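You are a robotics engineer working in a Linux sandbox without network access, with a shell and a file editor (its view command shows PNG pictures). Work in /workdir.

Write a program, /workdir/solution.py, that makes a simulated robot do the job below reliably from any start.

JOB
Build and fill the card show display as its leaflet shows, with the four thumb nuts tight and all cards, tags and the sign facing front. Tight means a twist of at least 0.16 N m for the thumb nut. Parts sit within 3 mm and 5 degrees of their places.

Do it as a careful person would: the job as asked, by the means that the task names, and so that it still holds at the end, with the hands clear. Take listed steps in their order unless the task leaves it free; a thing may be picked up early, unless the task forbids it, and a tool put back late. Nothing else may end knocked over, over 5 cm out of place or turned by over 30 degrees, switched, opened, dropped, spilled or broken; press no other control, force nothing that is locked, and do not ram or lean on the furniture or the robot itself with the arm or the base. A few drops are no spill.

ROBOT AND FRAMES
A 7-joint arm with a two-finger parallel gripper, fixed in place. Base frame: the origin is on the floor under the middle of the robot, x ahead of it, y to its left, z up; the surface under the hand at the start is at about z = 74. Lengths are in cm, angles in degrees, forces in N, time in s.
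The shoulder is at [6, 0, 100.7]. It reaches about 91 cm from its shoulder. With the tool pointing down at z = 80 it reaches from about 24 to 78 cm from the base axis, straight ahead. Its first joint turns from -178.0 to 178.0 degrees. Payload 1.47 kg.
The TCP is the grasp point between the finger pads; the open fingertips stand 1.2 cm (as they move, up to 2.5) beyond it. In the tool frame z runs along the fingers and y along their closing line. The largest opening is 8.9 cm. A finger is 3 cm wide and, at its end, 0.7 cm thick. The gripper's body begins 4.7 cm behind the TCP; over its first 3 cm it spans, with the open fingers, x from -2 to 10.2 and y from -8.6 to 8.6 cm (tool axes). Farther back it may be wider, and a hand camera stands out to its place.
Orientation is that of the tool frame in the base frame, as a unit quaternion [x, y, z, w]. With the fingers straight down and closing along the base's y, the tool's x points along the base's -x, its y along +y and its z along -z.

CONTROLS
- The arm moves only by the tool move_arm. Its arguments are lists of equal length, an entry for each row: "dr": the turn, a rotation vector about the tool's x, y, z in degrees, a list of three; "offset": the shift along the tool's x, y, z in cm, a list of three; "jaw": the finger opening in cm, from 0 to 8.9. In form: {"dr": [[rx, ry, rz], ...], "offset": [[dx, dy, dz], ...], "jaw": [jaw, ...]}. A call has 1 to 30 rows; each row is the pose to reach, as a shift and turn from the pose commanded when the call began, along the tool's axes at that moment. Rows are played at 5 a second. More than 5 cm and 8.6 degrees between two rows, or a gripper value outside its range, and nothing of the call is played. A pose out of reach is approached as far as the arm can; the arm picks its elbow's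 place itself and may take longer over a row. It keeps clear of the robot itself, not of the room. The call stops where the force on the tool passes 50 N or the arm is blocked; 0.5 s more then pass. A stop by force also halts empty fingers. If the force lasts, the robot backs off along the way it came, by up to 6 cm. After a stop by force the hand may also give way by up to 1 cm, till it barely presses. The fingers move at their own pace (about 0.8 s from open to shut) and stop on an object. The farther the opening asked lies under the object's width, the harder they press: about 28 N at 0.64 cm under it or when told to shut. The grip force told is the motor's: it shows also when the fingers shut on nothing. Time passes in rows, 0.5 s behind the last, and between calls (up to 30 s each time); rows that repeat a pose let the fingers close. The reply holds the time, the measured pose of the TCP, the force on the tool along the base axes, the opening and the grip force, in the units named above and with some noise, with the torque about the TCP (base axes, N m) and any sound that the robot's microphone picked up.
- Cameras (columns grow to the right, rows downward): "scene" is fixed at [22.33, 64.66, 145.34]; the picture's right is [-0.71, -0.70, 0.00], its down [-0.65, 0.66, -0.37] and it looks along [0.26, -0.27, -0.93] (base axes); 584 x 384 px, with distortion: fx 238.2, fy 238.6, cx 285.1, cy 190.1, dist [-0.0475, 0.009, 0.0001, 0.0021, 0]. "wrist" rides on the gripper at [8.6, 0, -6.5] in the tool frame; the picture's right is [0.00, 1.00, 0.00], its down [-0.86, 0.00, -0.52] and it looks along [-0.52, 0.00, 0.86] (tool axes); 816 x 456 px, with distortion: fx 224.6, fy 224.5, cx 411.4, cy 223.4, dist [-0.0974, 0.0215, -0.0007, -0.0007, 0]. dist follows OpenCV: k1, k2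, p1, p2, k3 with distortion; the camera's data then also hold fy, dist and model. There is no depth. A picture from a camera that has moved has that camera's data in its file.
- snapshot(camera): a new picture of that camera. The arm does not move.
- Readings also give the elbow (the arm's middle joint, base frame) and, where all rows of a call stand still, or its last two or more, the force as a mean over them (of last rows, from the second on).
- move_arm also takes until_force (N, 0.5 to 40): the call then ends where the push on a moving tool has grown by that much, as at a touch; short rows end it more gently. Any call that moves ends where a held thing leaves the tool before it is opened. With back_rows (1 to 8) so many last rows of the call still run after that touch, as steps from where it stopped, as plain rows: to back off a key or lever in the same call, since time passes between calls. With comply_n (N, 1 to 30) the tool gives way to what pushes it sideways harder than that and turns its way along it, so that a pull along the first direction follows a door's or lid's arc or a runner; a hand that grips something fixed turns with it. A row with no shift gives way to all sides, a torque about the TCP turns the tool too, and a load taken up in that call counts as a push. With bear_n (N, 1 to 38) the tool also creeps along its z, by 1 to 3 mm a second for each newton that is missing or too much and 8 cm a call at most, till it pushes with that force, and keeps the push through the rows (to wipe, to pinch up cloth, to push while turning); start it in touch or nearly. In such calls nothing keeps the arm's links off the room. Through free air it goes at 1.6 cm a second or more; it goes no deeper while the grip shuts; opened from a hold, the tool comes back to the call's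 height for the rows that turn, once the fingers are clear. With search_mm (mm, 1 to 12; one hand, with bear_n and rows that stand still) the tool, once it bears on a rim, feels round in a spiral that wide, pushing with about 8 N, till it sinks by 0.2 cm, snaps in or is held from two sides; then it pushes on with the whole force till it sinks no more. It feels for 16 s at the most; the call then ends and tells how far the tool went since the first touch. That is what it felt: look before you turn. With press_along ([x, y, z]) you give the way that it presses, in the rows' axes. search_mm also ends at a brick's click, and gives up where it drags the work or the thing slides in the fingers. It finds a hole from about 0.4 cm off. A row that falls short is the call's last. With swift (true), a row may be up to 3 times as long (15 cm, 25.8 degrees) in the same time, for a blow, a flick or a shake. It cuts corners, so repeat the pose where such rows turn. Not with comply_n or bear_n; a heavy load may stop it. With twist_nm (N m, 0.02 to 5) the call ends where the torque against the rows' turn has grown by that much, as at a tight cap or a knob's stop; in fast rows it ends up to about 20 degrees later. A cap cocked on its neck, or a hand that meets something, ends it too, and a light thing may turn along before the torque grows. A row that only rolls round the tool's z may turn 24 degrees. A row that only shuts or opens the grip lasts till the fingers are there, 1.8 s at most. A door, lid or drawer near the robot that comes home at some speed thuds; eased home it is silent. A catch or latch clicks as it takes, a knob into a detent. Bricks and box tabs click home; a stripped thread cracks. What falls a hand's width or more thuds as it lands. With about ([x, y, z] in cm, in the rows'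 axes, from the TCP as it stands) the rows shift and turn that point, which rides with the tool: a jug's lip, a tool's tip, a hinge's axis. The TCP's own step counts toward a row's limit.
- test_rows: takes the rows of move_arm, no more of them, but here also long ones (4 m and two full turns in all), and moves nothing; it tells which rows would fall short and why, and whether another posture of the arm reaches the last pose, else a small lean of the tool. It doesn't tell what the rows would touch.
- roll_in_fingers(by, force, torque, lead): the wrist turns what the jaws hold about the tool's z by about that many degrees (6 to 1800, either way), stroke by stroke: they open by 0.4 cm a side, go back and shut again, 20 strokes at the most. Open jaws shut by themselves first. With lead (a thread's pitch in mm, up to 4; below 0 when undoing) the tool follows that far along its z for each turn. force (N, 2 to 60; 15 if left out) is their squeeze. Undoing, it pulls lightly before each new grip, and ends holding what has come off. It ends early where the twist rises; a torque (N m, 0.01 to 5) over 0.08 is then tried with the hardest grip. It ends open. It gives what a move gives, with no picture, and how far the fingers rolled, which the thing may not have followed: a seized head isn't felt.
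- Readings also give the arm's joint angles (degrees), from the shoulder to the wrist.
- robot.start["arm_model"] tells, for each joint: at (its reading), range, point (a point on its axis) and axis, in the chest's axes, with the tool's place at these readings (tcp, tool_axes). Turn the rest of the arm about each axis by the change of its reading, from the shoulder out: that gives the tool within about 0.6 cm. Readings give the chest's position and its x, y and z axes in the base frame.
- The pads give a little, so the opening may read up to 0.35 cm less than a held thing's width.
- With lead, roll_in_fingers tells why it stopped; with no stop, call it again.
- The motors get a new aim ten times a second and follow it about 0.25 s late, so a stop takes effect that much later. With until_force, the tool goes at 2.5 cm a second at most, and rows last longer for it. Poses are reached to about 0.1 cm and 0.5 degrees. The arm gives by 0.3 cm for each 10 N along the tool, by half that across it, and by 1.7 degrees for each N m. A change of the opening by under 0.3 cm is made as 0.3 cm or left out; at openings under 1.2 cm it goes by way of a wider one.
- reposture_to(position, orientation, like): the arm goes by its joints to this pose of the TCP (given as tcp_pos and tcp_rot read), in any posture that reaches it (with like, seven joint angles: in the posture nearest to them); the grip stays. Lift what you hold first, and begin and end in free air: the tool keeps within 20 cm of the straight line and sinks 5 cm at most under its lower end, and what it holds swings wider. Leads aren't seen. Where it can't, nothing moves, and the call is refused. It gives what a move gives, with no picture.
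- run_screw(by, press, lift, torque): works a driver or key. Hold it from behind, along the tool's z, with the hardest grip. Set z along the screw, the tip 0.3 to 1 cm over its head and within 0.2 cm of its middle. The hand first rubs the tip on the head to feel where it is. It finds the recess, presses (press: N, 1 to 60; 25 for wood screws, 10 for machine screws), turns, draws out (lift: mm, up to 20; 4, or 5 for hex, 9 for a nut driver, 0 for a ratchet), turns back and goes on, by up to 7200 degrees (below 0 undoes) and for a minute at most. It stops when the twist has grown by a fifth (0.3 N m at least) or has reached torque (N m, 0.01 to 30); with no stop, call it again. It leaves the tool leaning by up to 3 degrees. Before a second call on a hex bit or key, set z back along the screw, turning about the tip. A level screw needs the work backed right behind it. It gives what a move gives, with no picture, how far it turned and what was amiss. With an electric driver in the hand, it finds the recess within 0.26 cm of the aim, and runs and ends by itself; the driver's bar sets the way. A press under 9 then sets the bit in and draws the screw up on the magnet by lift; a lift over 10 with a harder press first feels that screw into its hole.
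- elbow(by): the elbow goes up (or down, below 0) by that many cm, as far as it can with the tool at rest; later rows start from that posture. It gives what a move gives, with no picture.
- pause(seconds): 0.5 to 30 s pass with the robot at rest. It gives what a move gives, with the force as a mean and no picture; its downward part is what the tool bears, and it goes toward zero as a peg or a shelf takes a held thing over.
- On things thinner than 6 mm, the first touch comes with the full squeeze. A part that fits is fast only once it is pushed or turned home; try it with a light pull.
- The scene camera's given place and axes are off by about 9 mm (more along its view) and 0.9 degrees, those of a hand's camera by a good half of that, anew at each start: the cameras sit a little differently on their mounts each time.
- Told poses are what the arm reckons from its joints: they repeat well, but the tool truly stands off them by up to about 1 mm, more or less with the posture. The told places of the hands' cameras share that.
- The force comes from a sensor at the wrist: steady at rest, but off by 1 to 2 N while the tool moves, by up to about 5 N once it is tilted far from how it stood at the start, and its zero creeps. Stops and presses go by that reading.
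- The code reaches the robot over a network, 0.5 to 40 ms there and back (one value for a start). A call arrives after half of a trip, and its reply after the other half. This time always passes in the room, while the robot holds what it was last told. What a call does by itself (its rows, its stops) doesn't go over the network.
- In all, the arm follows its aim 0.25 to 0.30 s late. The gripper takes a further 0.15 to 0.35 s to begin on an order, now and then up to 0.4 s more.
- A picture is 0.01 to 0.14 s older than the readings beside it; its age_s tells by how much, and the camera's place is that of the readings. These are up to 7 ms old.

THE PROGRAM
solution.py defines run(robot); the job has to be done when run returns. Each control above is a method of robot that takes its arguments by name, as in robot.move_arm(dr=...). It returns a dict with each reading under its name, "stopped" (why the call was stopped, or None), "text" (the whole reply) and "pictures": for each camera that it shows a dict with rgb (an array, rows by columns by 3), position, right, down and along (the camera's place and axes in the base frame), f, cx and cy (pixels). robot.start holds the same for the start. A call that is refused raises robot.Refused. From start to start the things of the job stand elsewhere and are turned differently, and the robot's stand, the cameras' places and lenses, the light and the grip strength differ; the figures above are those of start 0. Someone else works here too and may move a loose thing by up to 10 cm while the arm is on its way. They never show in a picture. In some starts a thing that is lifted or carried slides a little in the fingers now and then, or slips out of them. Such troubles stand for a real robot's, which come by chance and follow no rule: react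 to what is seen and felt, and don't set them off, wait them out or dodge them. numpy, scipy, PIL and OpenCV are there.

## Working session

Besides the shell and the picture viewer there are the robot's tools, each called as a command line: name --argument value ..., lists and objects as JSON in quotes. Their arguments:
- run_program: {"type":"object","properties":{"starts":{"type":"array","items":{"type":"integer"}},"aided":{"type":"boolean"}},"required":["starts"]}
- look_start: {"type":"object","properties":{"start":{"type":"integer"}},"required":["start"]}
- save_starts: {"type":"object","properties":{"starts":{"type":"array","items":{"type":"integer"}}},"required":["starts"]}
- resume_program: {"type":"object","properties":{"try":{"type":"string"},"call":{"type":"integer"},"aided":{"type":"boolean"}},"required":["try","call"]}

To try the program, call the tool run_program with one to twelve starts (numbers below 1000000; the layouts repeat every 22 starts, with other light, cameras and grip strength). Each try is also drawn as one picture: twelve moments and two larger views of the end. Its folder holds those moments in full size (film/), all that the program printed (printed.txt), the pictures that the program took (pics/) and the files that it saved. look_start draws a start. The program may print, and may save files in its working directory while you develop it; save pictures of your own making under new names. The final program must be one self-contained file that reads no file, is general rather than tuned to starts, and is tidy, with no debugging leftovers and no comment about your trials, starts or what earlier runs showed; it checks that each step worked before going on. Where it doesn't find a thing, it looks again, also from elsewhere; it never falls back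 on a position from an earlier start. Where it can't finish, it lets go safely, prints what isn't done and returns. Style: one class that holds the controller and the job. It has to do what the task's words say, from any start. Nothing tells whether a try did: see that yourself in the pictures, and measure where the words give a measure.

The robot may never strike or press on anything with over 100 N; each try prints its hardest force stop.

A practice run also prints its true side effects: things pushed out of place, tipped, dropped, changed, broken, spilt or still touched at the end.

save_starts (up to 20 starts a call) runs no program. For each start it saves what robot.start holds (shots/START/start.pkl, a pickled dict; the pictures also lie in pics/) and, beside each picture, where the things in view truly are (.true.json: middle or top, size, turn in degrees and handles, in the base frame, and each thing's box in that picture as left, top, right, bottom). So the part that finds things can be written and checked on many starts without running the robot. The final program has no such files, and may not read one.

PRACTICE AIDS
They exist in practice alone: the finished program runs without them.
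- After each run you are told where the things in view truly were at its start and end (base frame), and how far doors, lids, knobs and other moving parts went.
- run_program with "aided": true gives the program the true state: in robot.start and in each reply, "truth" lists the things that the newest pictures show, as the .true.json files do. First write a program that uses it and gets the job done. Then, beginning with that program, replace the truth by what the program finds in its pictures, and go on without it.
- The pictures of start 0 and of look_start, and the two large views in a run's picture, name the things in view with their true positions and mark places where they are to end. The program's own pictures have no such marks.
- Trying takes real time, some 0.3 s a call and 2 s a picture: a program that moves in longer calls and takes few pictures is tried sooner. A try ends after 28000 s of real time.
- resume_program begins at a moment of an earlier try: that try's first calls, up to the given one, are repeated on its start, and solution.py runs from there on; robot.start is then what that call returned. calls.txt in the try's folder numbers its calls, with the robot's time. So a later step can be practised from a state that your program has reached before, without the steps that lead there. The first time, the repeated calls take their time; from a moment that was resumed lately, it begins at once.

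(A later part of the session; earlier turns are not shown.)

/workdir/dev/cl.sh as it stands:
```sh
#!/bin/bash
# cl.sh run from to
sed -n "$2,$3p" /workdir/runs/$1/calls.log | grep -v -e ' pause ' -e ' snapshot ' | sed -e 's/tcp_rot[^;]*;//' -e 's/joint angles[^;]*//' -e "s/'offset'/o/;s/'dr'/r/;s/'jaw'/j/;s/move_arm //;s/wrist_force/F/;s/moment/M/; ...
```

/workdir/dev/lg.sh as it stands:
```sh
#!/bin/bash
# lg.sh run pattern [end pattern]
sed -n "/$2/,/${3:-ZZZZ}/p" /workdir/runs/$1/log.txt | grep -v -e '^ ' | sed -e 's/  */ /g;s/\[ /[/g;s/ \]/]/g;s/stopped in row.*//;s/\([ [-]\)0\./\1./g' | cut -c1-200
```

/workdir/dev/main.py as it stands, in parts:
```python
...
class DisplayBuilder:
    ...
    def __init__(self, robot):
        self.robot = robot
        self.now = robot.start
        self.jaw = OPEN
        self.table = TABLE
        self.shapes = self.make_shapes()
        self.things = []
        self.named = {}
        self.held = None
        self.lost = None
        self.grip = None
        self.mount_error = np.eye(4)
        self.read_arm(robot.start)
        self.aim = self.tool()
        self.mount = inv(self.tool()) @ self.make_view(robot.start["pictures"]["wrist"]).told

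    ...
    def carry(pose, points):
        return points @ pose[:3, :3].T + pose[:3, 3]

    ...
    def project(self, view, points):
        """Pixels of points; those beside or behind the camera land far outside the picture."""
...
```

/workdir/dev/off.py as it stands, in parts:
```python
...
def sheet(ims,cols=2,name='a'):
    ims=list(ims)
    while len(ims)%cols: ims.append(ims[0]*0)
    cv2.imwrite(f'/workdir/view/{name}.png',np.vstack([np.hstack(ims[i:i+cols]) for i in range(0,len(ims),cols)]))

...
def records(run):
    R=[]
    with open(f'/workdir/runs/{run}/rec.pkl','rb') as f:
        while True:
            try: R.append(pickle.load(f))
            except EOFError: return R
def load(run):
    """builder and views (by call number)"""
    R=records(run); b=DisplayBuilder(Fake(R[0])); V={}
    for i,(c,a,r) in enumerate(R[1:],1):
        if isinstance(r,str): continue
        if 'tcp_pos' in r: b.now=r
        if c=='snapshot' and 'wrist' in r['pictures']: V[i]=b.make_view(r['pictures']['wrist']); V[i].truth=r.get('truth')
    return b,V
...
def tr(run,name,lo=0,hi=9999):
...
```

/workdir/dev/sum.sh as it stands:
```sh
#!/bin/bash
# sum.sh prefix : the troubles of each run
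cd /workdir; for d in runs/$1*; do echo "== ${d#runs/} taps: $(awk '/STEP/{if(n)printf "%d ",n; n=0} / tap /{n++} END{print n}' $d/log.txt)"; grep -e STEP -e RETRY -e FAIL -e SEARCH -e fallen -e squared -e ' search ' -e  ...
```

```bash
cd /workdir && dev/sum.sh 016 14; for r in 103 108 109 113; do echo == $r; grep -e stance -e END runs/016_start$r/log.txt | grep -v -e nut -e rail | sed -e 's/  */ /g;s/\[ /[/g;s/ \]/]/g;s/\([ [-]\)0\./\1./g'| cut -c1-150; done
```

```text
== 016_start100 taps: 1 2 11 8 1 11 0
upper left nut: [939] RETRY the fingers met something []
upper left nut: [948] RETRY the fingers met something []
upper left nut: [957] RETRY the fingers met something []
upper left nut: [966] RETRY the fingers met something []
upper left nut: [966] FAIL 
 for st in STEPS: b.do(st); b.save(st[0].replace(' ','_')): raise RuntimeError("the fingers met something")
 for st in STEPS: b.do(st); b.save(st[0].replace(' ','_')): RuntimeError: the fingers met something
== 016_start102 taps: 1 1 9 1 0
lower rail: [198] RETRY it slipped out of the fingers []
lower left nut: [407] RETRY it slipped out of the fingers []
lower right nut: [630] RETRY it slipped out of the fingers [('thumb nut', [52.3, 12.5, 76.1], -153.0, 148)]
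lower right nut: [647] RETRY it fell and can't be found [('thumb nut', [52.3, 12.5, 76.1], -153.0, 148)]
lower right nut: [668] RETRY it fell and can't be found [('thumb nut', [52.3, 12.5, 76.1], -153.0, 148)]
lower right nut: [688] RETRY it fell and can't be found [('thumb nut', [52.3, 12.5, 76.1], -153.0, 148)]
lower right nut: [688] FAIL 
 for st in STEPS: b.do(st); b.save(st[0].replace(' ','_')): raise RuntimeError("it fell and can't be found")
 for st in STEPS: b.do(st); b.save(st[0].replace(' ','_')): RuntimeError: it fell and can't be found
== 016_start103 taps: 1 1 1 1 5 1 11 1 4 1 3 1 1 1 1 2 1 1
upper left nut: [781] search [-.07 .04 .75 -.15 -.45 .26]
upper left nut: [781] RETRY it doesn't go onto its stud []
teal tag: [1215] RETRY it isn't seen in its place []
purple card: [1886] END [('pink p', 6), ('teal p', 6)]
== 016_start107 taps: 1 5 1 1 0
lower right nut: [454] RETRY a place is out of reach []
lower right nut: [458] RETRY a place is out of reach []
lower right nut: [463] RETRY a place is out of reach []
lower right nut: [467] RETRY a place is out of reach []
lower right nut: [467] FAIL 
 for st in STEPS: b.do(st); b.save(st[0].replace(' ','_')): raise RuntimeError("a place is out of reach")
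 for st in STEPS: b.do(st); b.save(st[0].replace(' ','_')): RuntimeError: a place is out of reach
== 016_start108 taps: 1 1 3 2 1 8 1 2 1 1 1 1 1 1 1 2 1 1
purple card: [1684] END [('yellow', 4), ('pink p', 6), ('teal p', 6), ('displa', 6)]
== 016_start109 taps: 3 1 1 1 1 1 3 1 1 1 1 1 1 1 1 1 1 1
purple card: [1584] END [('yellow', 4), ('green ', 2), ('pink p', 6), ('teal p', 6)]
== 016_start110 taps: 1 1 3 1 1 3 1 1 0
teal tag: [1088] RETRY it slipped out of the fingers []
teal tag: [1103] fallen .717 .611 [.2 -.03 -.41 -.84 -.49 .32] T:-.1 -.1 .5 tilt 2 !!
teal tag: [1103] RETRY it can't be grasped where it is []
teal tag: [1106] RETRY it can't be grasped where it is []
teal tag: [1109] RETRY it can't be grasped where it is []
teal tag: [1109] FAIL 
 for st in STEPS: b.do(st); b.save(st[0].replace(' ','_')): raise RuntimeError("it can't be grasped where it is")
 for st in STEPS: b.do(st); b.save(st[0].replace(' ','_')): RuntimeError: it can't be grasped where it is
== 016_start111 taps: 37 8 3 6 4 1 9 3 7 5 5 43 0
left side: [192] squared .061 T:0.1 -.1 -.0 tilt 1
left side: [390] squared .078 T:0.1 -.1 -.0 tilt 0
right side: [464] squared -.081 T:-.0 -.1 .0 tilt 0
upper rail: [1039] RETRY it slipped out of the fingers []
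upper left nut: [1220] search [.17 .19 .59 -.24 -.04 -.52]
sign: [1918] squared -.036 T:-.1 .1 .0 tilt 0
sign: [2093] RETRY it slipped out of the fingers []
sign: [2108] fallen .856 .891 [.08 .39 .94 1.04 -.27 1.] T:0.0 .0 -.1 tilt 1
sign: [2206] RETRY it slipped out of the fingers [('display sign', [27.7, 39.4, 76.5], -44.0, 84)]
sign: [2226] fallen .545 .656 [.27 .23 -.85 -.7 -18.59 1.57] T:0.1 -1.3 .3 tilt 90 !!
sign: [2226] RETRY it fell and can't be found [('display sign', [27.7, 39.4, 76.3], -44.0, 90)]
sign: [2247] fallen .603 .724 [.4 .22 -1.23 -1.08 -18.68 1.5] T:0.1 -1.3 .7 tilt 90 !!
sign: [2247] RETRY it can't be grasped where it is [('display sign', [27.7, 39.4, 76.3], -44.0, 90)]
sign: [2247] FAIL 
== 016_start112 taps: 3 2 3 1 1 1 4 1 1 1 1 10 1 1 1 1 1 0
lower rail: [204] SEARCH rail
sign: [1396] squared .024 T:0.0 -.0 -.1 tilt 0
green card: [1569] squared .049 T:-.0 -.0 .0 tilt 0
purple card: [1738] RETRY it slipped out of the fingers []
purple card: [1755] fallen .67 .664 [-.03 .06 -.01 4.3 .02 -.39] T:0.1 .0 .0 tilt 4 !!
purple card: [1765] RETRY the fingers met something []
purple card: [1773] RETRY the fingers met something []
purple card: [1780] RETRY the fingers met something []
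purple card: [1780] FAIL 
 for st in STEPS: b.do(st); b.save(st[0].replace(' ','_')): raise RuntimeError("the fingers met something")
 for st in STEPS: b.do(st); b.save(st[0].replace(' ','_')): RuntimeError: the fingers met something
== 016_start113 taps: 3 1 1 1 1 1 2 1 5 1 1 5 1 1 1 1 1 1
upper rail: [615] SEARCH rail
purple card: [1693] END [('yellow', 2), ('pink p', 6), ('teal p', 6)]
== 103
[138] stance left side .781 [.12 -.05 -.08 -.23 .12 -.09] T:0.0 -.0 -.0 tilt 0
[187] stance right side .382 [.01 -.06 -.05 -1.02 -.03 .03] T:0.1 .0 .0 tilt 0
[1215] stance teal tag .348 [-. .17 -.01 -3.92 . -.69] T:-.1 -.0 -.0 tilt 0
[1256] stance teal tag .652 [-.01 -.03 .05 .16 .01 .39] T:-.1 -.0 -.0 tilt 0
[1310] stance pink tag .786 [.03 -.05 -.02 -.62 .03 .26] T:-.0 -.1 -.0 tilt 0
[1380] stance white tag .955 [.03 -.01 .01 .5 .03 -.24] T:-.1 -.1 -.0 tilt 0
[1433] stance sign .964 [.07 -.03 .07 -2.34 .1 .11] T:-.0 -.0 .0 tilt 2
[1488] stance blue card .732 [.06 -.07 -.05 -2.23 .17 .09] T:-.0 .2 -.0 tilt 2
[1498] stance blue card .79 [.04 -.14 .01 -3.04 .19 -.17] T:0.0 .3 -.0 tilt 3 !!
[1509] stance blue card .743 [.04 -.06 -.01 -.16 .12 .04] T:-.0 -.1 -.0 tilt 0
[1569] stance red card .757 [.05 .04 -.05 .61 .16 .76] T:0.0 -.0 -.1 tilt 0
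[1626] stance green card .919 [.02 .01 -.08 .52 .1 .06] T:0.0 -.0 -.1 tilt 0
[1734] stance yellow card .778 [-.02 -.07 .03 -1.7 .13 .2] T:-.0 .1 -.1 tilt 2
[1745] stance yellow card .919 [.03 .02 -.1 .31 .07 .45] T:-.0 -.0 -.1 tilt 0
[1807] stance orange card .805 [.04 -.12 .04 -3.26 .15 .03] T:0.0 .2 -.0 tilt 3 !!
[1818] stance orange card .865 [.04 -.05 -.03 .2 .18 -.] T:0.0 -.0 -.0 tilt 0
[1880] stance purple card .889 [.08 .16 -.03 .91 .17 -.34] T:0.1 -.1 -.1 tilt 0
[1886] END [('pink p', 6), ('teal p', 6)]
== 108
[129] stance left side .761 [.07 -.02 -.09 .04 .04 .1] T:0.2 -.0 .1 tilt 0
[180] stance right side .631 [.03 -.03 .05 1.01 -.09 -.18] T:-.0 -.1 -.0 tilt 0
[1156] stance teal tag .822 [-.04 -.04 -.03 -.33 -.05 -.11] T:0.1 -.1 -.0 tilt 0
[1202] stance pink tag .793 [-.03 .06 -.02 1.18 -.04 -.28] T:0.1 -.1 .0 tilt 0
[1253] stance white tag .955 [-.05 .09 .01 2.26 -.05 -.3] T:0.1 -.0 -.0 tilt 0
[1300] stance sign .964 [-.01 . -.09 1.21 -.06 .15] T:0.1 -.1 -.1 tilt 0
[1350] stance blue card .852 [. .06 -.05 .41 -. -.59] T:0.1 -.1 -.0 tilt 0
[1401] stance red card .84 [.01 -.02 .03 .15 .01 .1] T:0.1 -.0 -.0 tilt 0
[1452] stance green card .541 [-.02 .23 -.06 2.22 -. -.17] T:0.0 .4 .0 tilt 4 !!
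[1462] stance green card .702 [-.01 -.03 .08 .46 -.08 -.16] T:0.0 -.1 .0 tilt 0
[1561] stance yellow card .838 [.09 .04 .03 2.21 .09 -.08] T:0.1 -.3 .0 tilt 2
[1571] stance yellow card .95 [-.01 .05 . .52 .09 -.2] T:0.1 .0 .0 tilt 0
[1626] stance orange card .932 [-.05 .05 .06 .4 -.04 -.37] T:-.0 -.1 .0 tilt 0
[1680] stance purple card .769 [-.04 -.03 .01 .49 -.26 .65] T:0.1 -.0 .0 tilt 0
[1684] END [('yellow', 4), ('pink p', 6), ('teal p', 6), ('displa', 6)]
== 109
[142] stance left side .738 [-.03 .03 -.11 -.42 -.11 -.27] T:-.1 .1 .0 tilt 0
[188] stance right side .51 [-.03 .01 -. -.8 -.09 -.84] T:-.0 .1 .1 tilt 0
[1098] stance teal tag .909 [-.01 -. .01 .39 -. .55] T:-.2 -.1 -.1 tilt 0
[1145] stance pink tag .864 [-.05 .05 .04 -.02 -.01 .28] T:-.1 -.0 .0 tilt 0
[1192] stance white tag 1.0 [-.02 -.02 .09 -.26 .01 .19] T:-.1 -.1 .0 tilt 0
[1245] stance sign .981 [-.03 -.01 .04 -.15 . -.08] T:-.0 -.1 -.0 tilt 0
[1294] stance blue card .838 [-.07 -.06 .02 -.32 -.03 .16] T:-.1 -.1 -.1 tilt 0
[1342] stance red card .692 [-.06 -.09 .04 -.34 -.03 -.27] T:0.0 -.1 -.1 tilt 0
[1396] stance green card .795 [-.03 -.09 .06 -2.87 .02 .39] T:0.0 .2 -.0 tilt 2
[1410] stance green card .946 [-.04 -. .07 1.31 -.08 -.01] T:0.0 -.3 -.0 tilt 2
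[1421] stance green card .919 [-.02 -.06 .04 1.16 -.03 -.31] T:0.0 -.3 -.0 tilt 2
[1475] stance yellow card .8 [-.07 -.03 .01 -.28 -.08 -.42] T:-.0 -.2 -.0 tilt 0
[1526] stance orange card .905 [-.03 -.02 .12 -.21 -.07 -.35] T:-.0 -.1 .1 tilt 0
[1579] stance purple card .77 [-.06 -.05 .01 -.13 .05 -.06] T:-.1 -.1 -.0 tilt 0
[1584] END [('yellow', 4), ('green ', 2), ('pink p', 6), ('teal p', 6)]
== 113
[140] stance left side .837 [.01 .05 .03 .35 .02 .12] T:0.0 .2 -.0 tilt 0
[186] stance right side .865 [-.04 -.02 .01 .29 -.03 .19] T:0.1 .1 -.1 tilt 0
[1136] stance teal tag .605 [.02 -.18 -.05 -3.81 .01 .14] T:-.2 .0 -.1 tilt 1
[1147] stance teal tag .644 [.03 -.2 -.02 -4.51 .03 .13] T:-.2 .0 -.1 tilt 1
[1158] stance teal tag .903 [.01 .04 -.07 2.57 -.01 .16] T:-.2 -.1 -.1 tilt 3 !!
[1204] stance pink tag .955 [-.01 -.07 .04 -1.35 -.03 .58] T:-.2 -.0 .0 tilt 0
[1248] stance white tag .976 [.01 .04 .03 -.23 -.01 .32] T:-.1 .0 .0 tilt 0
[1322] stance sign .893 [-.04 -.14 -.05 -1.89 -.09 .65] T:-.1 -.1 -.0 tilt 0
[1377] stance blue card 1.0 [-.06 -.11 .14 -.44 -.1 .57] T:-.2 .0 -.0 tilt 0
[1427] stance red card .838 [-.03 .03 .01 .31 -.14 .06] T:-.2 -.0 .0 tilt 0
[1478] stance green card .932 [-.02 .01 -. .13 .02 .86] T:-.2 .0 .1 tilt 0
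[1535] stance yellow card .889 [-.03 -.05 .06 -3.95 -.1 .27] T:-.2 .4 .1 tilt 4 !!
[1545] stance yellow card .867 [-.02 .13 .02 -1.96 -.07 .25] T:-.2 .3 .1 tilt 3 !!
[1560] stance yellow card .767 [-.04 -.02 .08 -2.85 -.08 .15] T:-.2 .4 .1 tilt 3 !!
[1624] stance orange card .805 [-. -.1 .1 -2.57 .12 .27] T:-.1 .3 .1 tilt 2
[1635] stance orange card .878 [-.03 .08 .09 .43 .05 .51] T:-.1 .0 .1 tilt 0
[1688] stance purple card .865 [. .1 .07 .7 -.01 .33] T:-.2 .1 .1 tilt 0
[1693] END [('yellow', 2), ('pink p', 6), ('teal p', 6)]
```

```bash
cd /workdir/dev && cat > tl.py <<'E'
from off import *
run=sys.argv[1]; R=records(run)
calls=open(f'/workdir/runs/{run}/calls.log').read().split('\n')
last={}
for i,x in enumerate(R[1:],1):
    r=x[2]
    if isinstance(r,str) or not r.get('truth'): continue
    for t in r['truth']:
        if any(w in t['name'] for w in sys.argv[2].split(',')):
            k=t['name']; v=t['tilt']
            if last.get(k,0)!=v and r.get('clock',0)>float(sys.argv[3]): print(i,r.get('clock'),' '.join(calls[i-1].split()[1:3]),k[:6],t['centre'],v,'held',r.get('held') and r['held'][1])
            last[k]=v
E
python3 tl.py 016_start109 teal,pink,yellow,green 1000; grep STEP ../runs/016_start109/log.txt | tail -10 | tr '\n' ' '; echo; python3 tl.py 016_start108 teal,pink,yellow,display 1100;  grep STEP ../runs/016_start108/log.txt | tail -10 | tr '\n' ' '
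```

```text
280 1068.9 move_arm follow teal p [40.1, 33.4, 94.6] 1 held teal tag
283 1071.7 move_arm follow teal p [39.8, 33.4, 88.5] 0 held teal tag
308 1116.5 move_arm follow pink p [34.5, 36.3, 90.7] 1 held pink tag
322 1140.0 move_arm set_jaw pink p [34.6, 36.3, 81.7] 0 held None
350 1187.0 move_arm set_jaw pink p [34.8, 36.2, 81.7] 6 held None
352 1189.3 move_arm set_jaw pink p [34.9, 36.2, 81.7] 7 held None
352 1189.3 move_arm set_jaw teal p [40.1, 33.3, 85.7] 6 held None
353 1190.9 move_arm follow pink p [34.8, 36.2, 81.7] 6 held None
453 1379.4 move_arm follow green  [31.6, 30.6, 87.7] 1 held green card
455 1381.3 move_arm follow green  [31.5, 30.5, 87.7] 0 held green card
460 1393.3 move_arm set_jaw green  [31.7, 30.4, 85.8] 2 held None
470 1405.2 move_arm set_jaw green  [31.5, 30.5, 85.8] 0 held None
472 1407.6 move_arm set_jaw green  [31.7, 30.4, 85.8] 2 held None
478 1415.6 move_arm set_jaw green  [31.5, 30.5, 85.8] 0 held None
480 1418.0 move_arm set_jaw green  [31.7, 30.4, 85.8] 2 held None
526 1509.3 move_arm follow yellow [38.2, 41.8, 85.8] 4 held orange card
[1051] STEP teal tag [1098] STEP pink tag [1145] STEP white tag [1192] STEP sign [1245] STEP blue card [1294] STEP red card [1342] STEP green card [1421] STEP yellow card [1475] STEP orange card [1526] STEP purple card 
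340 1140.8 move_arm follow teal p [33.5, 43.7, 87.0] 1 held teal tag
341 1141.7 move_arm follow teal p [33.9, 43.3, 87.0] 0 held teal tag
370 1197.6 move_arm set_jaw teal p [33.8, 43.5, 85.7] 6 held None
399 1247.8 move_arm set_jaw pink p [38.5, 39.7, 81.7] 6 held None
445 1333.4 move_arm follow displa [46.0, 33.8, 76.7] 6 held blue card
535 1505.0 move_arm set_jaw yellow [16.8, 65.1, 81.7] 1 held None
536 1506.0 pause park yellow [16.8, 65.1, 81.7] 0 held None
557 1545.0 move_arm follow yellow [34.5, 34.4, 87.8] 1 held yellow card
560 1554.2 move_arm follow yellow [34.5, 34.4, 85.8] 0 held yellow card
563 1558.0 move_arm set_jaw yellow [34.7, 34.3, 85.8] 2 held None
569 1565.7 move_arm set_jaw yellow [34.5, 34.5, 85.8] 0 held None
591 1606.2 move_arm follow yellow [34.2, 34.7, 85.8] 4 held orange card
[1110] STEP teal tag [1156] STEP pink tag [1202] STEP white tag [1253] STEP sign [1300] STEP blue card [1350] STEP red card [1401] STEP green card [1462] STEP yellow card [1571] STEP orange card [1626] STEP purple card 
```

```bash
cd /workdir && dev/cl.sh 016_start109 343 354 330; echo; dev/cl.sh 016_start108 366 373 330; grep SAVED runs/016_start109/log.txt | tr '\n' ' '; cd dev; python3 -c "
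from off import *
tr('016_start109','plinth',320,360)
tr('016_start109','rail',340,360)
tr('016_start109','white',340,360)"
```

```text
343 follow {o: (3, [0.0, -0.0, -0.35]), r: (3, [0.0, -0.0, -0.0]), j: (3, 0.0), 'comply_n': 2.0} | t: 1175.1 ; p: [30.35, 38.69, 80.61] ;  F: [-0.2, -0.3, -0.3] ; M: [0.03, -0.05, 0.02] ; w: 0.27 ; ff: 25.2 ; 
344 follow {o: (2, [0.03, 0.71, -0.01]), r: (2, [-0.03, -0.11, -0.0]), j: (2, 0.0)} | t: 1176.0 ; p: [29.63, 39.03, 80.58] ;  F: [-0.1, -0.5, -0.1] ; M: [0.05, -0.03, 0.02] ; w: 0.27 ; ff: 24.6 ; 
345 follow {o: (2, [-0.01, -0.02, -0.02]), r: (2, [-0.07, -0.02, -0.0]), j: (2, 0.0)} | t: 1177.0 ; p: [29.61, 39.03, 80.66] ;  F: [0.0, -0.5, -0.3] ; M: [0.06, -0.03, 0.02] ; w: 0.27 ; ff: 25.1 ; 
346 follow {o: (2, [-0.01, -0.03, 0.01]), r: (2, [-0.07, -0.02, -0.0]), j: (2, 0.0)} | t: 1178.0 ; p: [29.75, 39.0, 80.7] ;  F: [0.1, -0.6, -0.1] ; M: [0.07, -0.01, 0.02] ; w: 0.27 ; ff: 24.8 ; 
347 follow {o: (2, [-0.0, 0.02, 0.03]), r: (2, [-0.07, -0.02, -0.0]), j: (2, 0.0)} | t: 1179.0 ; p: [29.71, 38.95, 80.66] ;  F: [0.1, -0.4, -0.2] ; M: [0.04, -0.01, 0.02] ; w: 0.27 ; ff: 25.0 ; 
348 follow {o: (19, [0.0, 0.0, 0.9]), r: (19, [-0.0, -0.0, -0.0]), j: (19, 0.0), 'until_force': 4.5} | t: 1183.3 ; p: [29.7, 39.0, 79.75] ;  F: [-0.1, 0.0, -0.1] ; M: [-0.02, -0.04, 0.02] ; w: 0.27 ; ff: 25.0 ; 
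349 follow {o: (11, [0.0, 0.0, 0.97]), r: (11, [0.0, -0.0, -0.0]), j: (11, 0.0), 'until_force': 6.5, 'comply_n': 2.0} | t: 1185.4 ; p: [29.7, 39.02, 79.28] ;  F: [0.0, -0.3, -0.4] ; M: [0.03, -0.02, 0.02] ; w: 0.27 ; ff: 24.6 ; ; stopped in row 8: the force on the tool changed by as much as was asked; the commanded pose now lies
350 set_jaw {o: (2, [0.0, 0.0, 0.0]), r: (2, [0.0, 0.0, 0.0]), j: (2, 0.6)} | t: 1187.0 ; p: [29.71, 39.02, 79.28] ;  F: [0.1, -0.2, -0.1] ; mean force: [-0.19, -0.31, -0.11] ; M: [0.02, -0.01, 0.02] ; w: 0.61 ; ff: 0.1 ; 
352 set_jaw {o: (2, [0.0, 0.0, 0.0]), r: (2, [0.0, 0.0, 0.0]), j: (2, 1.8)} | t: 1189.3 ; p: [29.68, 39.04, 79.27] ;  F: [-1.1, 0.2, -0.2] ; mean force: [-0.56, -0.12, -0.16] ; M: [0.02, -0.06, 0.02] ; w: 1.8 ; ff: 0.0 ; 
353 follow {o: (5, [-0.0, 0.0, -4.0]), r: (5, [-0.0, -0.0, -0.0]), j: (5, 1.8)} | t: 1190.9 ; p: [29.71, 38.99, 83.26] ;  F: [0.0, -0.4, -0.1] ; M: [0.05, -0.02, 0.02] ; w: 1.8 ; ff: 0.1 ; 

366 follow {o: (3, [-0.0, 0.0, -0.35]), r: (3, [0.0, 0.0, 0.0]), j: (3, 0.0), 'comply_n': 2.0} | t: 1188.3 ; p: [38.13, 40.0, 85.04] ;  F: [0.5, -0.2, 0.3] ; M: [0.02, 0.11, 0.01] ; w: 0.29 ; ff: 24.9 ; 
367 follow {o: (2, [-0.06, 0.67, 0.0]), r: (2, [0.05, 0.19, -0.08]), j: (2, 0.0)} | t: 1189.3 ; p: [38.59, 39.57, 85.01] ;  F: [0.6, 0.0, 0.6] ; M: [0.0, 0.11, 0.0] ; w: 0.29 ; ff: 24.6 ; 
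368 follow {o: (19, [-0.0, -0.0, 0.9]), r: (19, [0.0, -0.0, -0.0]), j: (19, 0.0), 'until_force': 4.5} | t: 1193.6 ; p: [38.57, 39.53, 84.13] ;  F: [0.8, -0.2, 0.6] ; M: [0.03, 0.15, 0.01] ; w: 0.29 ; ff: 24.7 ; 
369 follow {o: (11, [-0.0, -0.0, 0.94]), r: (11, [-0.0, 0.0, 0.0]), j: (11, 0.0), 'until_force': 6.5, 'comply_n': 2.0} | t: 1196.1 ; p: [38.64, 39.61, 83.71] ;  F: [0.5, -0.1, 0.5] ; M: [0.0, 0.11, 0.01] ; w: 0.29 ; ff: 25.0 ; ; stopped in row 11: the force on the tool changed by as much as was asked; the commanded pose now lies
370 set_jaw {o: (2, [0.0, 0.0, 0.0]), r: (2, [0.0, 0.0, 0.0]), j: (2, 0.6)} | t: 1197.6 ; p: [38.64, 39.62, 83.71] ;  F: [0.6, -0.3, 0.6] ; mean force: [0.5, -0.11, 0.49] ; M: [0.04, 0.12, 0.01] ; w: 0.68 ; ff: 0.0 ; 
372 set_jaw {o: (2, [0.0, 0.0, 0.0]), r: (2, [0.0, 0.0, 0.0]), j: (2, 1.8)} | t: 1200.0 ; p: [38.64, 39.62, 83.71] ;  F: [0.5, -0.1, 0.3] ; mean force: [0.51, -0.1, 0.38] ; M: [0.01, 0.11, 0.01] ; w: 1.77 ; ff: 0.1 ; 
373 follow {o: (5, [0.0, 0.0, -4.0]), r: (5, [-0.0, -0.0, 0.0]), j: (5, 1.8)} | t: 1201.5 ; p: [38.62, 39.62, 87.68] ;  F: [0.4, 0.1, 0.2] ; M: [-0.01, 0.09, 0.0] ; w: 1.77 ; ff: 0.1 ; 
[81] SAVED explored call 38 [142] SAVED left_side call 72 [188] SAVED right_side call 97 [228] SAVED lower_rail call 119 [420] SAVED lower_left_nut call 150 [614] SAVED lower_right_nut call 182 [655] SAVED upper_rail call 204 [859] SAVED upper_left_nut call 242 [1051] SAVED upper_right_nut call 272 [1098] SAVED teal_tag call 300 [1145] SAVED pink_tag call 327 [1192] SAVED white_tag call 355 [1245] SAVED sign call 384 [1294] SAVED blue_card call 409 [1342] SAVED red_card call 434 [1421] SAVED green_card call 483 [1475] SAVED yellow_card call 511 [1526] SAVED orange_card call 536 [1579] SAVED purple_card call 561 320 move_arm 1136.0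 [34.61, 36.28, 84.22] [([33.6, 36.8, 75.1], -119.0, 0)]
340 snapshot None None [([34.6, 36.3, 79.5], 61.0, 0), ([39.9, 33.4, 83.5], 61.0, 0)]
352 move_arm 1189.3 [29.68, 39.04, 79.27] [([34.7, 36.2, 79.5], 61.0, 0), ([39.9, 33.4, 83.5], 61.0, 0)]
340 snapshot None None [([29.7, 39.0, 80.1], -119.0, 1)]
341 move_arm 1167.9 [30.25, 38.64, 82.12] [([30.2, 38.7, 80.1], -119.0, 1)]
342 move_arm 1173.9 [30.33, 38.72, 80.28] [([30.3, 38.7, 78.3], -119.0, 1)]
343 move_arm 1175.1 [30.35, 38.69, 80.61] [([30.3, 38.7, 78.6], -119.0, 1)]
344 move_arm 1176.0 [29.63, 39.03, 80.58] [([29.6, 39.1, 78.6], -119.0, 1)]
345 move_arm 1177.0 [29.61, 39.03, 80.66] [([29.6, 39.1, 78.7], -119.0, 1)]
346 move_arm 1178.0 [29.75, 39.0, 80.7] [([29.7, 39.1, 78.7], -119.0, 1)]
347 move_arm 1179.0 [29.71, 38.95, 80.66] [([29.7, 39.0, 78.7], -119.0, 0)]
348 move_arm 1183.3 [29.7, 39.0, 79.75] [([29.7, 39.1, 77.8], -119.0, 0)]
349 move_arm 1185.4 [29.7, 39.02, 79.28] [([29.7, 39.1, 77.3], -119.0, 0)]
```

```bash
cd /workdir/dev && cat > g1.py <<'E'
from off import *
b,V=load('016_start109')
ims=[]
for i in (340,354):
    k=min(V,key=lambda j:abs(j-i)); v=V[k]; print(k,v.opening)
    R=records('016_start109'); b.mount_error=R[k][2]['mount_error']
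    im=cv2.resize(np.clip(v.image[...,::-1]*1.6,0,255).astype(np.uint8),None,fx=1.5,fy=1.5)
    for z in (-5,-4,-3,-2,-1,0,1,2):
        for y in range(-8,9):
            for x,c in ((1.5,(0,255,0)),):
                p=b.project(v,b.carry(v.tool,np.array([[x,y,z]],float)))[0]*1.5
                cv2.circle(im,tuple(np.round(p).astype(int)),2,c if y%2==0 else (0,0,255),-1)
        cv2.putText(im,str(z),tuple(np.round(b.project(v,b.carry(v.tool,np.array([[1.5,0,z]],float)))[0]*1.5).astype(int)),0,.5,(0,255,255))
    ims.append(im[250:])
sheet(ims,1)
E
python3 g1.py; ls ../runs/016_start109/ ../runs/016_start109/film | head -60 | tr '\n' ' '
```

```text
340 0.27
355 1.8
../runs/016_start109/: calls.log calls.txt film film.png log.txt pics printed.txt rec.pkl solution.py state_blue_card.pkl state_explored.pkl state_green_card.pkl state_left_side.pkl state_lower_left_nut.pkl state_lower_rail.pkl state_lower_right_nut.pkl state_orange_card.pkl state_pink_tag.pkl state_purple_card.pkl state_red_card.pkl state_right_side.pkl state_sign.pkl state_teal_tag.pkl state_upper_left_nut.pkl state_upper_rail.pkl state_upper_right_nut.pkl state_white_tag.pkl state_yellow_card.pkl  ../runs/016_start109/film: 00_0s.png 01_46s.png 02_72s.png 03_117s.png 04_147s.png 05_210s.png 06_329s.png 07_620s.png 08_825s.png 09_1191s.png 10_1395s.png 11_1584s.png 
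```

View /workdir/view/a.png

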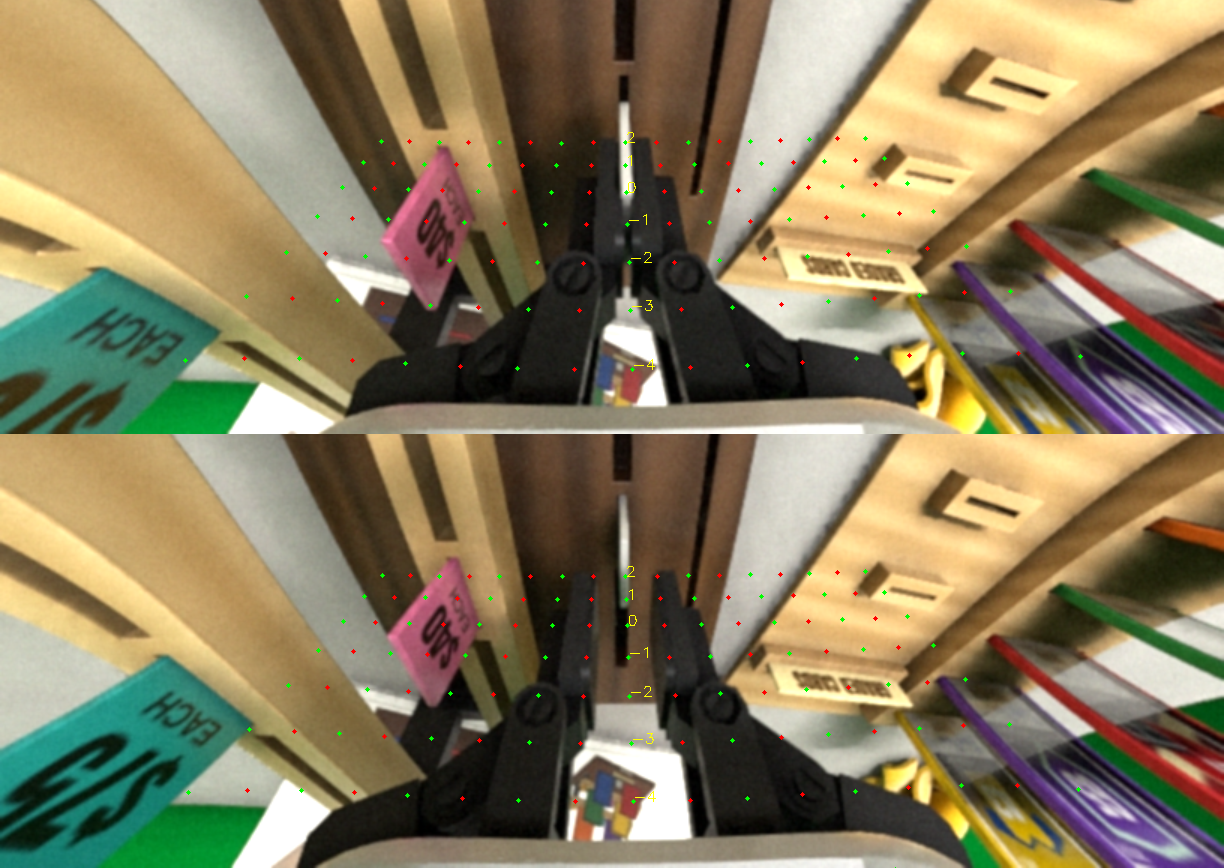

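```bash
cd /workdir && dev/cl.sh 016_start109 522 527 300; echo; dev/cl.sh 016_start108 442 447 300; echo; dev/cl.sh 016_start108 588 592 300; echo; dev/cl.sh 016_start109 458 481 260; cat dev/leaf.py
```

```text
522 follow {o: (18, [-0.05, -0.04, 6.26]), r: (18, [0.09, -0.17, -0.12]), j: (18, 0.0)} | t: 1502.1 ; p: [36.98, 27.62, 99.34] ;  F: [0.2, -0.3, -0.6] ; M: [0.03, 0.01, 0.01] ; w: 0.65 ; ff: 27.4 ; 
525 follow {o: (2, [0.03, 0.65, 0.01]), r: (2, [-0.05, -0.02, 0.2]), j: (2, 0.0)} | t: 1504.2 ; p: [37.53, 27.33, 99.31] ;  F: [-0.1, -0.2, -0.6] ; M: [-0.01, -0.03, 0.01] ; w: 0.65 ; ff: 27.2 ; 
526 follow {o: (30, [-0.02, 0.01, 2.3]), r: (30, [-0.0, -0.0, -0.0]), j: (30, 0.0), 'until_force': 3.0} | t: 1509.3 ; p: [37.54, 27.38, 97.82] ;  F: [0.0, -0.2, 0.5] ; M: [-0.03, -0.01, 0.02] ; w: 0.65 ; ff: 27.6 ; ; stopped in row 23: the force on the tool changed by as much as was asked; the comma
527 follow {o: (3, [0.0, -0.0, -0.35]), r: (3, [-0.0, -0.0, 0.0]), j: (3, 0.0), 'comply_n': 2.0} | t: 1510.4 ; p: [37.51, 27.34, 98.16] ;  F: [0.1, -0.4, -0.7] ; M: [0.04, 0.0, 0.01] ; w: 0.65 ; ff: 27.5 ; 

444 follow {o: (2, [0.03, -0.72, -0.03]), r: (2, [-0.01, 0.09, -0.0]), j: (2, 0.0)} | t: 1327.6 ; p: [46.49, 41.51, 90.92] ;  F: [0.4, 0.0, 0.0] ; M: [0.01, 0.08, 0.0] ; w: 0.65 ; ff: 27.9 ; 
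445 follow {o: (30, [0.0, -0.01, 2.3]), r: (30, [-0.0, -0.0, 0.0]), j: (30, 0.0), 'until_force': 3.0} | t: 1333.4 ; p: [46.51, 41.55, 89.1] ;  F: [0.2, -0.1, 0.8] ; M: [0.07, 0.01, 0.0] ; w: 0.65 ; ff: 27.7 ; ; stopped in row 27: the force on the tool changed by as much as was asked; the commanded p
446 follow {o: (3, [-0.0, 0.0, -0.35]), r: (3, [0.0, -0.0, -0.0]), j: (3, 0.0), 'comply_n': 2.0} | t: 1334.6 ; p: [46.49, 41.51, 89.44] ;  F: [0.1, 0.1, -0.1] ; M: [0.0, 0.06, 0.0] ; w: 0.65 ; ff: 27.7 ; 
447 follow {o: (2, [0.01, 0.67, -0.0]), r: (2, [0.05, 0.12, 0.04]), j: (2, 0.0)} | t: 1335.5 ; p: [47.02, 41.18, 89.42] ;  F: [0.1, 0.2, -0.3] ; M: [-0.03, 0.04, 0.0] ; w: 0.65 ; ff: 27.7 ; 

590 follow {o: (2, [-0.0, -0.67, 0.04]), r: (2, [0.03, -0.04, -0.07]), j: (2, 0.0)} | t: 1600.3 ; p: [37.31, 48.95, 99.39] ;  F: [0.4, 0.1, -0.3] ; M: [-0.01, 0.08, 0.01] ; w: 0.65 ; ff: 27.9 ; 
591 follow {o: (30, [-0.0, -0.01, 2.3]), r: (30, [-0.0, 0.0, -0.0]), j: (30, 0.0), 'until_force': 3.0} | t: 1606.2 ; p: [37.32, 49.0, 97.56] ;  F: [0.5, 0.3, 1.0] ; M: [-0.03, 0.1, 0.01] ; w: 0.65 ; ff: 27.7 ; ; stopped in row 27: the force on the tool changed by as much as was asked; the commanded 
592 follow {o: (3, [0.0, 0.0, -0.35]), r: (3, [0.0, -0.0, 0.0]), j: (3, 0.0), 'comply_n': 2.0} | t: 1607.3 ; p: [37.31, 48.97, 97.95] ;  F: [0.1, 0.3, -0.2] ; M: [-0.03, 0.04, 0.0] ; w: 0.65 ; ff: 27.5 ; 

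458 set_jaw {o: (2, [0.0, 0.0, 0.0]), r: (2, [0.0, 0.0, 0.0]), j: (2, 0.9)} | t: 1390.9 ; p: [31.52, 30.54, 91.94] ;  F: [0.0, -0.5, 0.1] ; mean force: [-0.04, -0.54, 0.16] ; M: [0.05, -0.02, 0.02] ; w: 0.82 ; ff: 0.0 ; 
460 set_jaw {o: (2, [0.0, 0.0, 0.0]), r: (2, [0.0, 0.0, 0.0]), j: (2, 1.8)} | t: 1393.3 ; p: [31.52, 30.54, 91.94] ;  F: [-0.1, -0.4, 0.0] ; mean force: [-0.02, -0.49, 0.04] ; M: [0.04, -0.04, 0.01] ; w: 1.8 ; ff: 0.0 ; 
461 follow {o: (5, [-0.0, -0.0, -4.0]), r: (5, [0.0, 0.0, -0.0]), j: (5, 1.8)} | t: 1394.9 ; p: [31.53, 30.54, 95.89] ;  F: [0.1, -0.7, 0.0] ; M: [0.07, -0.01, 0.01] ; w: 1.8 ; ff: 0.0 ; 
464 set_jaw {o: (2, [0.0, 0.0, 0.0]), r: (2, [0.0, 0.0, 0.0]), j: (2, 3.0)} | t: 1397.4 ; p: [31.53, 30.55, 95.91] ;  F: [0.1, -0.5, 0.1] ; mean force: [0.17, -0.56, 0.05] ; M: [0.05, 0.0, 0.01] ; w: 2.99 ; ff: 0.0 ; 
465 follow {o: (9, [-0.01, -0.02, 3.99]), r: (9, [-0.17, 0.3, 0.17]), j: (9, 3.0), 'until_force': 5.0} | t: 1399.8 ; p: [31.53, 30.59, 91.92] ;  F: [-0.1, -0.4, 0.0] ; M: [0.04, -0.04, 0.02] ; w: 2.99 ; ff: 0.0 ; 
466 follow {o: (2, [-0.02, 0.0, -0.0]), r: (2, [-0.06, 0.11, 0.06]), j: (2, 3.0)} | t: 1400.7 ; p: [31.53, 30.59, 91.93] ;  F: [0.0, -0.4, -0.2] ; M: [0.04, -0.03, 0.02] ; w: 2.99 ; ff: 0.1 ; 
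467 follow {o: (2, [-0.02, 0.0, 0.0]), r: (2, [0.12, -0.12, 0.06]), j: (2, 3.0)} | t: 1401.7 ; p: [31.52, 30.44, 91.93] ;  F: [0.0, -0.4, 0.0] ; M: [0.03, -0.02, 0.02] ; w: 2.99 ; ff: 0.2 ; 
468 follow {o: (2, [0.03, -0.02, 0.0]), r: (2, [-0.08, -0.09, -0.12]), j: (2, 3.0)} | t: 1402.7 ; p: [31.53, 30.57, 91.94] ;  F: [-0.2, -0.3, 0.1] ; M: [0.02, -0.05, 0.02] ; w: 2.99 ; ff: 0.2 ; 
469 follow {o: (2, [-0.02, -0.0, 0.0]), r: (2, [-0.06, 0.11, 0.06]), j: (2, 3.0)} | t: 1403.7 ; p: [31.53, 30.57, 91.93] ;  F: [-0.1, -0.4, -0.1] ; M: [0.03, -0.04, 0.02] ; w: 2.99 ; ff: 0.1 ; 
470 set_jaw {o: (2, [0.0, 0.0, 0.0]), r: (2, [0.0, 0.0, 0.0]), j: (2, 0.9)} | t: 1405.2 ; p: [31.49, 30.54, 91.93] ;  F: [0.2, -0.4, -0.1] ; mean force: [0.13, -0.33, -0.09] ; M: [0.02, 0.01, 0.02] ; w: 0.82 ; ff: 0.0 ; 
472 set_jaw {o: (2, [0.0, 0.0, 0.0]), r: (2, [0.0, 0.0, 0.0]), j: (2, 1.8)} | t: 1407.6 ; p: [31.48, 30.54, 91.93] ;  F: [0.3, -0.4, -0.1] ; mean force: [0.19, -0.39, -0.11] ; M: [0.03, 0.02, 0.02] ; w: 1.8 ; ff: 0.1 ; 
473 follow {o: (5, [0.0, 0.0, -4.0]), r: (5, [-0.0, 0.0, -0.0]), j: (5, 1.8)} | t: 1409.2 ; p: [31.46, 30.52, 95.94] ;  F: [0.0, -0.4, -0.1] ; M: [0.02, -0.01, 0.02] ; w: 1.8 ; ff: 0.0 ; 
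476 set_jaw {o: (2, [0.0, 0.0, 0.0]), r: (2, [0.0, 0.0, 0.0]), j: (2, 3.0)} | t: 1411.7 ; p: [31.46, 30.52, 95.92] ;  F: [0.0, -0.4, 0.0] ; mean force: [-0.02, -0.42, -0.11] ; M: [0.02, -0.02, 0.02] ; w: 2.99 ; ff: 0.0 ; 
477 follow {o: (10, [0.01, 0.03, 4.0]), r: (10, [0.12, -0.01, 0.07]), j: (10, 3.0), 'until_force': 5.0} | t: 1414.3 ; p: [31.47, 30.52, 91.93] ;  F: [0.1, -0.4, -0.1] ; M: [0.03, -0.01, 0.02] ; w: 2.99 ; ff: 0.0 ; 
478 set_jaw {o: (2, [0.0, 0.0, 0.0]), r: (2, [0.0, 0.0, 0.0]), j: (2, 0.9)} | t: 1415.6 ; p: [31.47, 30.52, 91.93] ;  F: [0.1, -0.4, -0.2] ; mean force: [0.0, -0.41, -0.17] ; M: [0.04, -0.01, 0.02] ; w: 0.82 ; ff: 0.0 ; 
480 set_jaw {o: (2, [0.0, 0.0, 0.0]), r: (2, [0.0, 0.0, 0.0]), j: (2, 1.8)} | t: 1418.0 ; p: [31.47, 30.52, 91.93] ;  F: [-0.1, -0.3, -0.1] ; mean force: [0.01, -0.43, -0.19] ; M: [0.02, -0.03, 0.02] ; w: 1.8 ; ff: 0.1 ; 
481 follow {o: (5, [0.0, -0.0, -4.0]), r: (5, [0.0, -0.0, -0.0]), j: (5, 1.8)} | t: 1419.6 ; p: [31.47, 30.53, 95.91] ;  F: [-0.1, -0.5, 0.0] ; M: [0.04, -0.03, 0.01] ; w: 1.8 ; ff: 0.0 ; 
import sys; sys.path.insert(0,'dev')
from cam import *
import glob
ims=[]
for k in (0,1,4,5):
    p=pickle.load(open(f'runs/004_start0/leaf{k}.pkl','rb'))['pictures']['wrist']
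    ims.append(p['rgb'][...,::-1])
cv2.imwrite('view/a.png',np.vstack([np.hstack(ims[:2]),np.hstack(ims[2:])]))
```

```bash
cd /workdir && dev/lg.sh 016_start100 'STEP upper left' FAIL | head -8; grep -e ' nut ' -e 'loose nut' runs/016_start100/log.txt | head -6 | cut -c1-200; grep -n 'stopped' runs/016_start100/calls.log | tail -1 | cut -c1-700; echo; dev/lg.sh 016_start111 calibrate 'STEP right' | head -60 | cut -c1-110
```

```text
[931] STEP upper left nut
[931] pick None [. . 2.74] .0 4.1
[936] update nut .79 .73 [.04 -.05 . -. . -.]
[939] SAVED retry1 call 358
[939] RETRY the fingers met something []
[942] pick None [. . 2.74] .0 4.1
[945] update nut .79 .73 [.01 -.01 -.01 . . -.]
[948] SAVED retry2 call 365
[82] loose nut [0.82 0.76 0.74 0.73 0.73 0.73 0.64 0.62 0.62 0.61 0.61 0.58]
[82] nut 0.819 [-10.37  -1.7    0.95  -0.02  -0.1   42.36] [44.47 28.61 74.88]
[82] nut 0.755 [-9.68  9.31  0.97 -0.02 -0.09 42.36] [52.4  36.29 74.9 ]
[82] nut 0.739 [ -8.48 -10.     0.94  -0.02  -0.09  42.36] [40.27 21.21 74.88]
[82] nut 0.731 [-8.5   2.99  0.96 -0.02 -0.09 42.36] [49.01 30.82 74.89]
[339]   update nut 0.844 0.838 [ 0.06 -0.02 -0.   -0.    0.01 -0.  ]
379:379 move_arm follow {'offset': (7, [0.0, -0.02, 2.07]), 'dr': (7, [0.0, -0.01, 0.01]), 'jaw': (7, 4.1), 'until_force': 6.0} | clock: 965.5 ; tcp_pos: [52.43, 36.22, 77.88] ; tcp_rot: [0.965, 0.261, -0.001, -0.004] ; wrist_force: [-0.3, -1.2, 1.1] ; moment: [0.17, 0.02, 0.05] ; gripper_width: 4.11 ; finger_force: 0.1 ; joint angles: [24.8, 37.2, 15.1, 98.6, -12.1, 45.7, 15.2] ; stopped in row 7: the force on the tool changed by as much as was asked; the commanded pose now lies on the row's line, as far along as the tool got

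[53] calibrate [.99 .99 .9 .94] [.01 .6 -.1 -.23 .23 -1.37] [34.35 45.79 74.03]
[68] align card tray .587 .674 [.46 -.71 -.04 -.14 -.2 1.27]
[68] colours ['blue card', 'orange card', 'green card', 'red card', 'purple card', 'yellow card']
[68] colours ['teal tag', 'white tag', 'pink tag']
[82] align kit tray .653 .643 [-.13 -.63 -.04 -.12 -.01 1.38]
[82] loose rail [.94 .94 .9 .9 .9 .9 .71 .71 .71 .7 .69 .56]
[82] rail .942 [9.79 -.02 1.02 -1.28 -1.4 89.96] [59.91 14.8 75.01]
[82] rail .903 [4.19 -.03 1. -1.05 -1.08 89.93] [55.98 18.79 74.98]
[82] loose nut [.75 .73 .73 .71 .68 .65 .62 .62 .61 .6 .59 .5]
[82] nut .75 [-8.48 -10. .94 .12 -.04 45.48] [39.99 20.83 74.95]
[82] nut .731 [-8.46 9.52 .97 .12 -.05 45.48] [53.92 34.5 74.93]
[82] nut .726 [-8.48 -3.47 .94 .12 -.05 45.48] [44.65 25.41 74.94]
[82] nut .683 [-8.51 2.99 .95 .12 -.04 45.48] [49.23 29.96 74.93]
[82] SAVED explored call 38
[82] STEP left side
[82] pick None [2.7 -. 6.89] .0 2.8
[89] align kit tray .747 .786 [.15 -.07 -.14 -.03 .02 -.04]
[89] own .821
[95] gripped 1.22 [-.26 .02 .17] [.07 .02 -.05] [-.02 -.04 .03 .13 -.03 -.04] [17.2 36.5 15.1 92.7 -11.1 52.5 
[97] lifted 1.22 [.1 . -.9] [.01 .01 .] T:-.0 -.1 .1 tilt 0
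[103] align plinth .95 .972 [.15 .25 -.07 .05 .04 -.06]
[106] held T:0.2 -.1 .1 tilt 0
[106] align plinth .772 .773 [-.01 .06 -.03 -.02 .11 -.02]
[113] rim -.14
[121] tap (0.0, .0) [.02 -.02] .005
[129] tap (0.12, .0) [.12 -.03] .006
[137] tap (-.12, .0) [-.12 -.02] -.109
[143] tap (0.0, .1) [.01 .12] .001
[152] tap (0.0, -.1) [-. -.1] -.003
[157] tap (0.12, .1) [.18 .08] .002
[163] tap (0.12, -.1) [.1 -.13] -.007
[171] tap (-.12, .1) [-.12 .1] -.088
[176] tap (-.12, -.1) [-.12 -.07] -.001
[184] rim .011
[192] squared .061 T:0.1 -.1 -.0 tilt 1
[198] rim .011
[204] tap (0.0, .0) [-. -.03] .001
[210] tap (0.12, .0) [.14 -.02] -.027
[218] tap (-.12, .0) [-.19 -.07] -.008
[226] tap (0.0, .1) [.01 .14] -.091
[232] tap (0.0, -.1) [.05 -.11] -.004
[240] tap (0.12, .1) [.04 .04] -.019
[248] tap (0.12, -.1) [.04 -.05] -.001
[256] tap (-.12, .1) [-.09 .1] -.11
[263] tap (-.12, -.1) [-.12 -.07] -.015
[268] tap (0.24, .0) [.29 -.01] -.033
[274] tap (-.24, .0) [-.24 -.03] -.03
[283] tap (0.0, .2) [-. .22] -.01
[290] tap (0.0, -.2) [-.05 -.21] -.016
[296] tap (0.24, .1) [.24 .06] -.027
[303] tap (0.24, -.1) [.21 -.08] -.018
[312] tap (-.24, .1) [-.21 .08] -.107
[319] tap (-.24, -.1) [-.23 -.14] -.027
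[324] tap (0.12, .2) [.13 .15] -.022
[330] tap (0.12, -.2) [.13 -.21] -.021
[337] tap (-.12, .2) [-.14 .2] -.14
[339] home [-.1 .1 1.19 -.47 -.03 -.46] [.2 -.6 -.5] [.01 -.02 -.03]
[344] tap (-.12, -.2) [-.1 -.17] -.03
[350] tap (0.24, .2) [.24 .2] -.026
[358] tap (0.24, -.2) [.19 -.23] -.03
```

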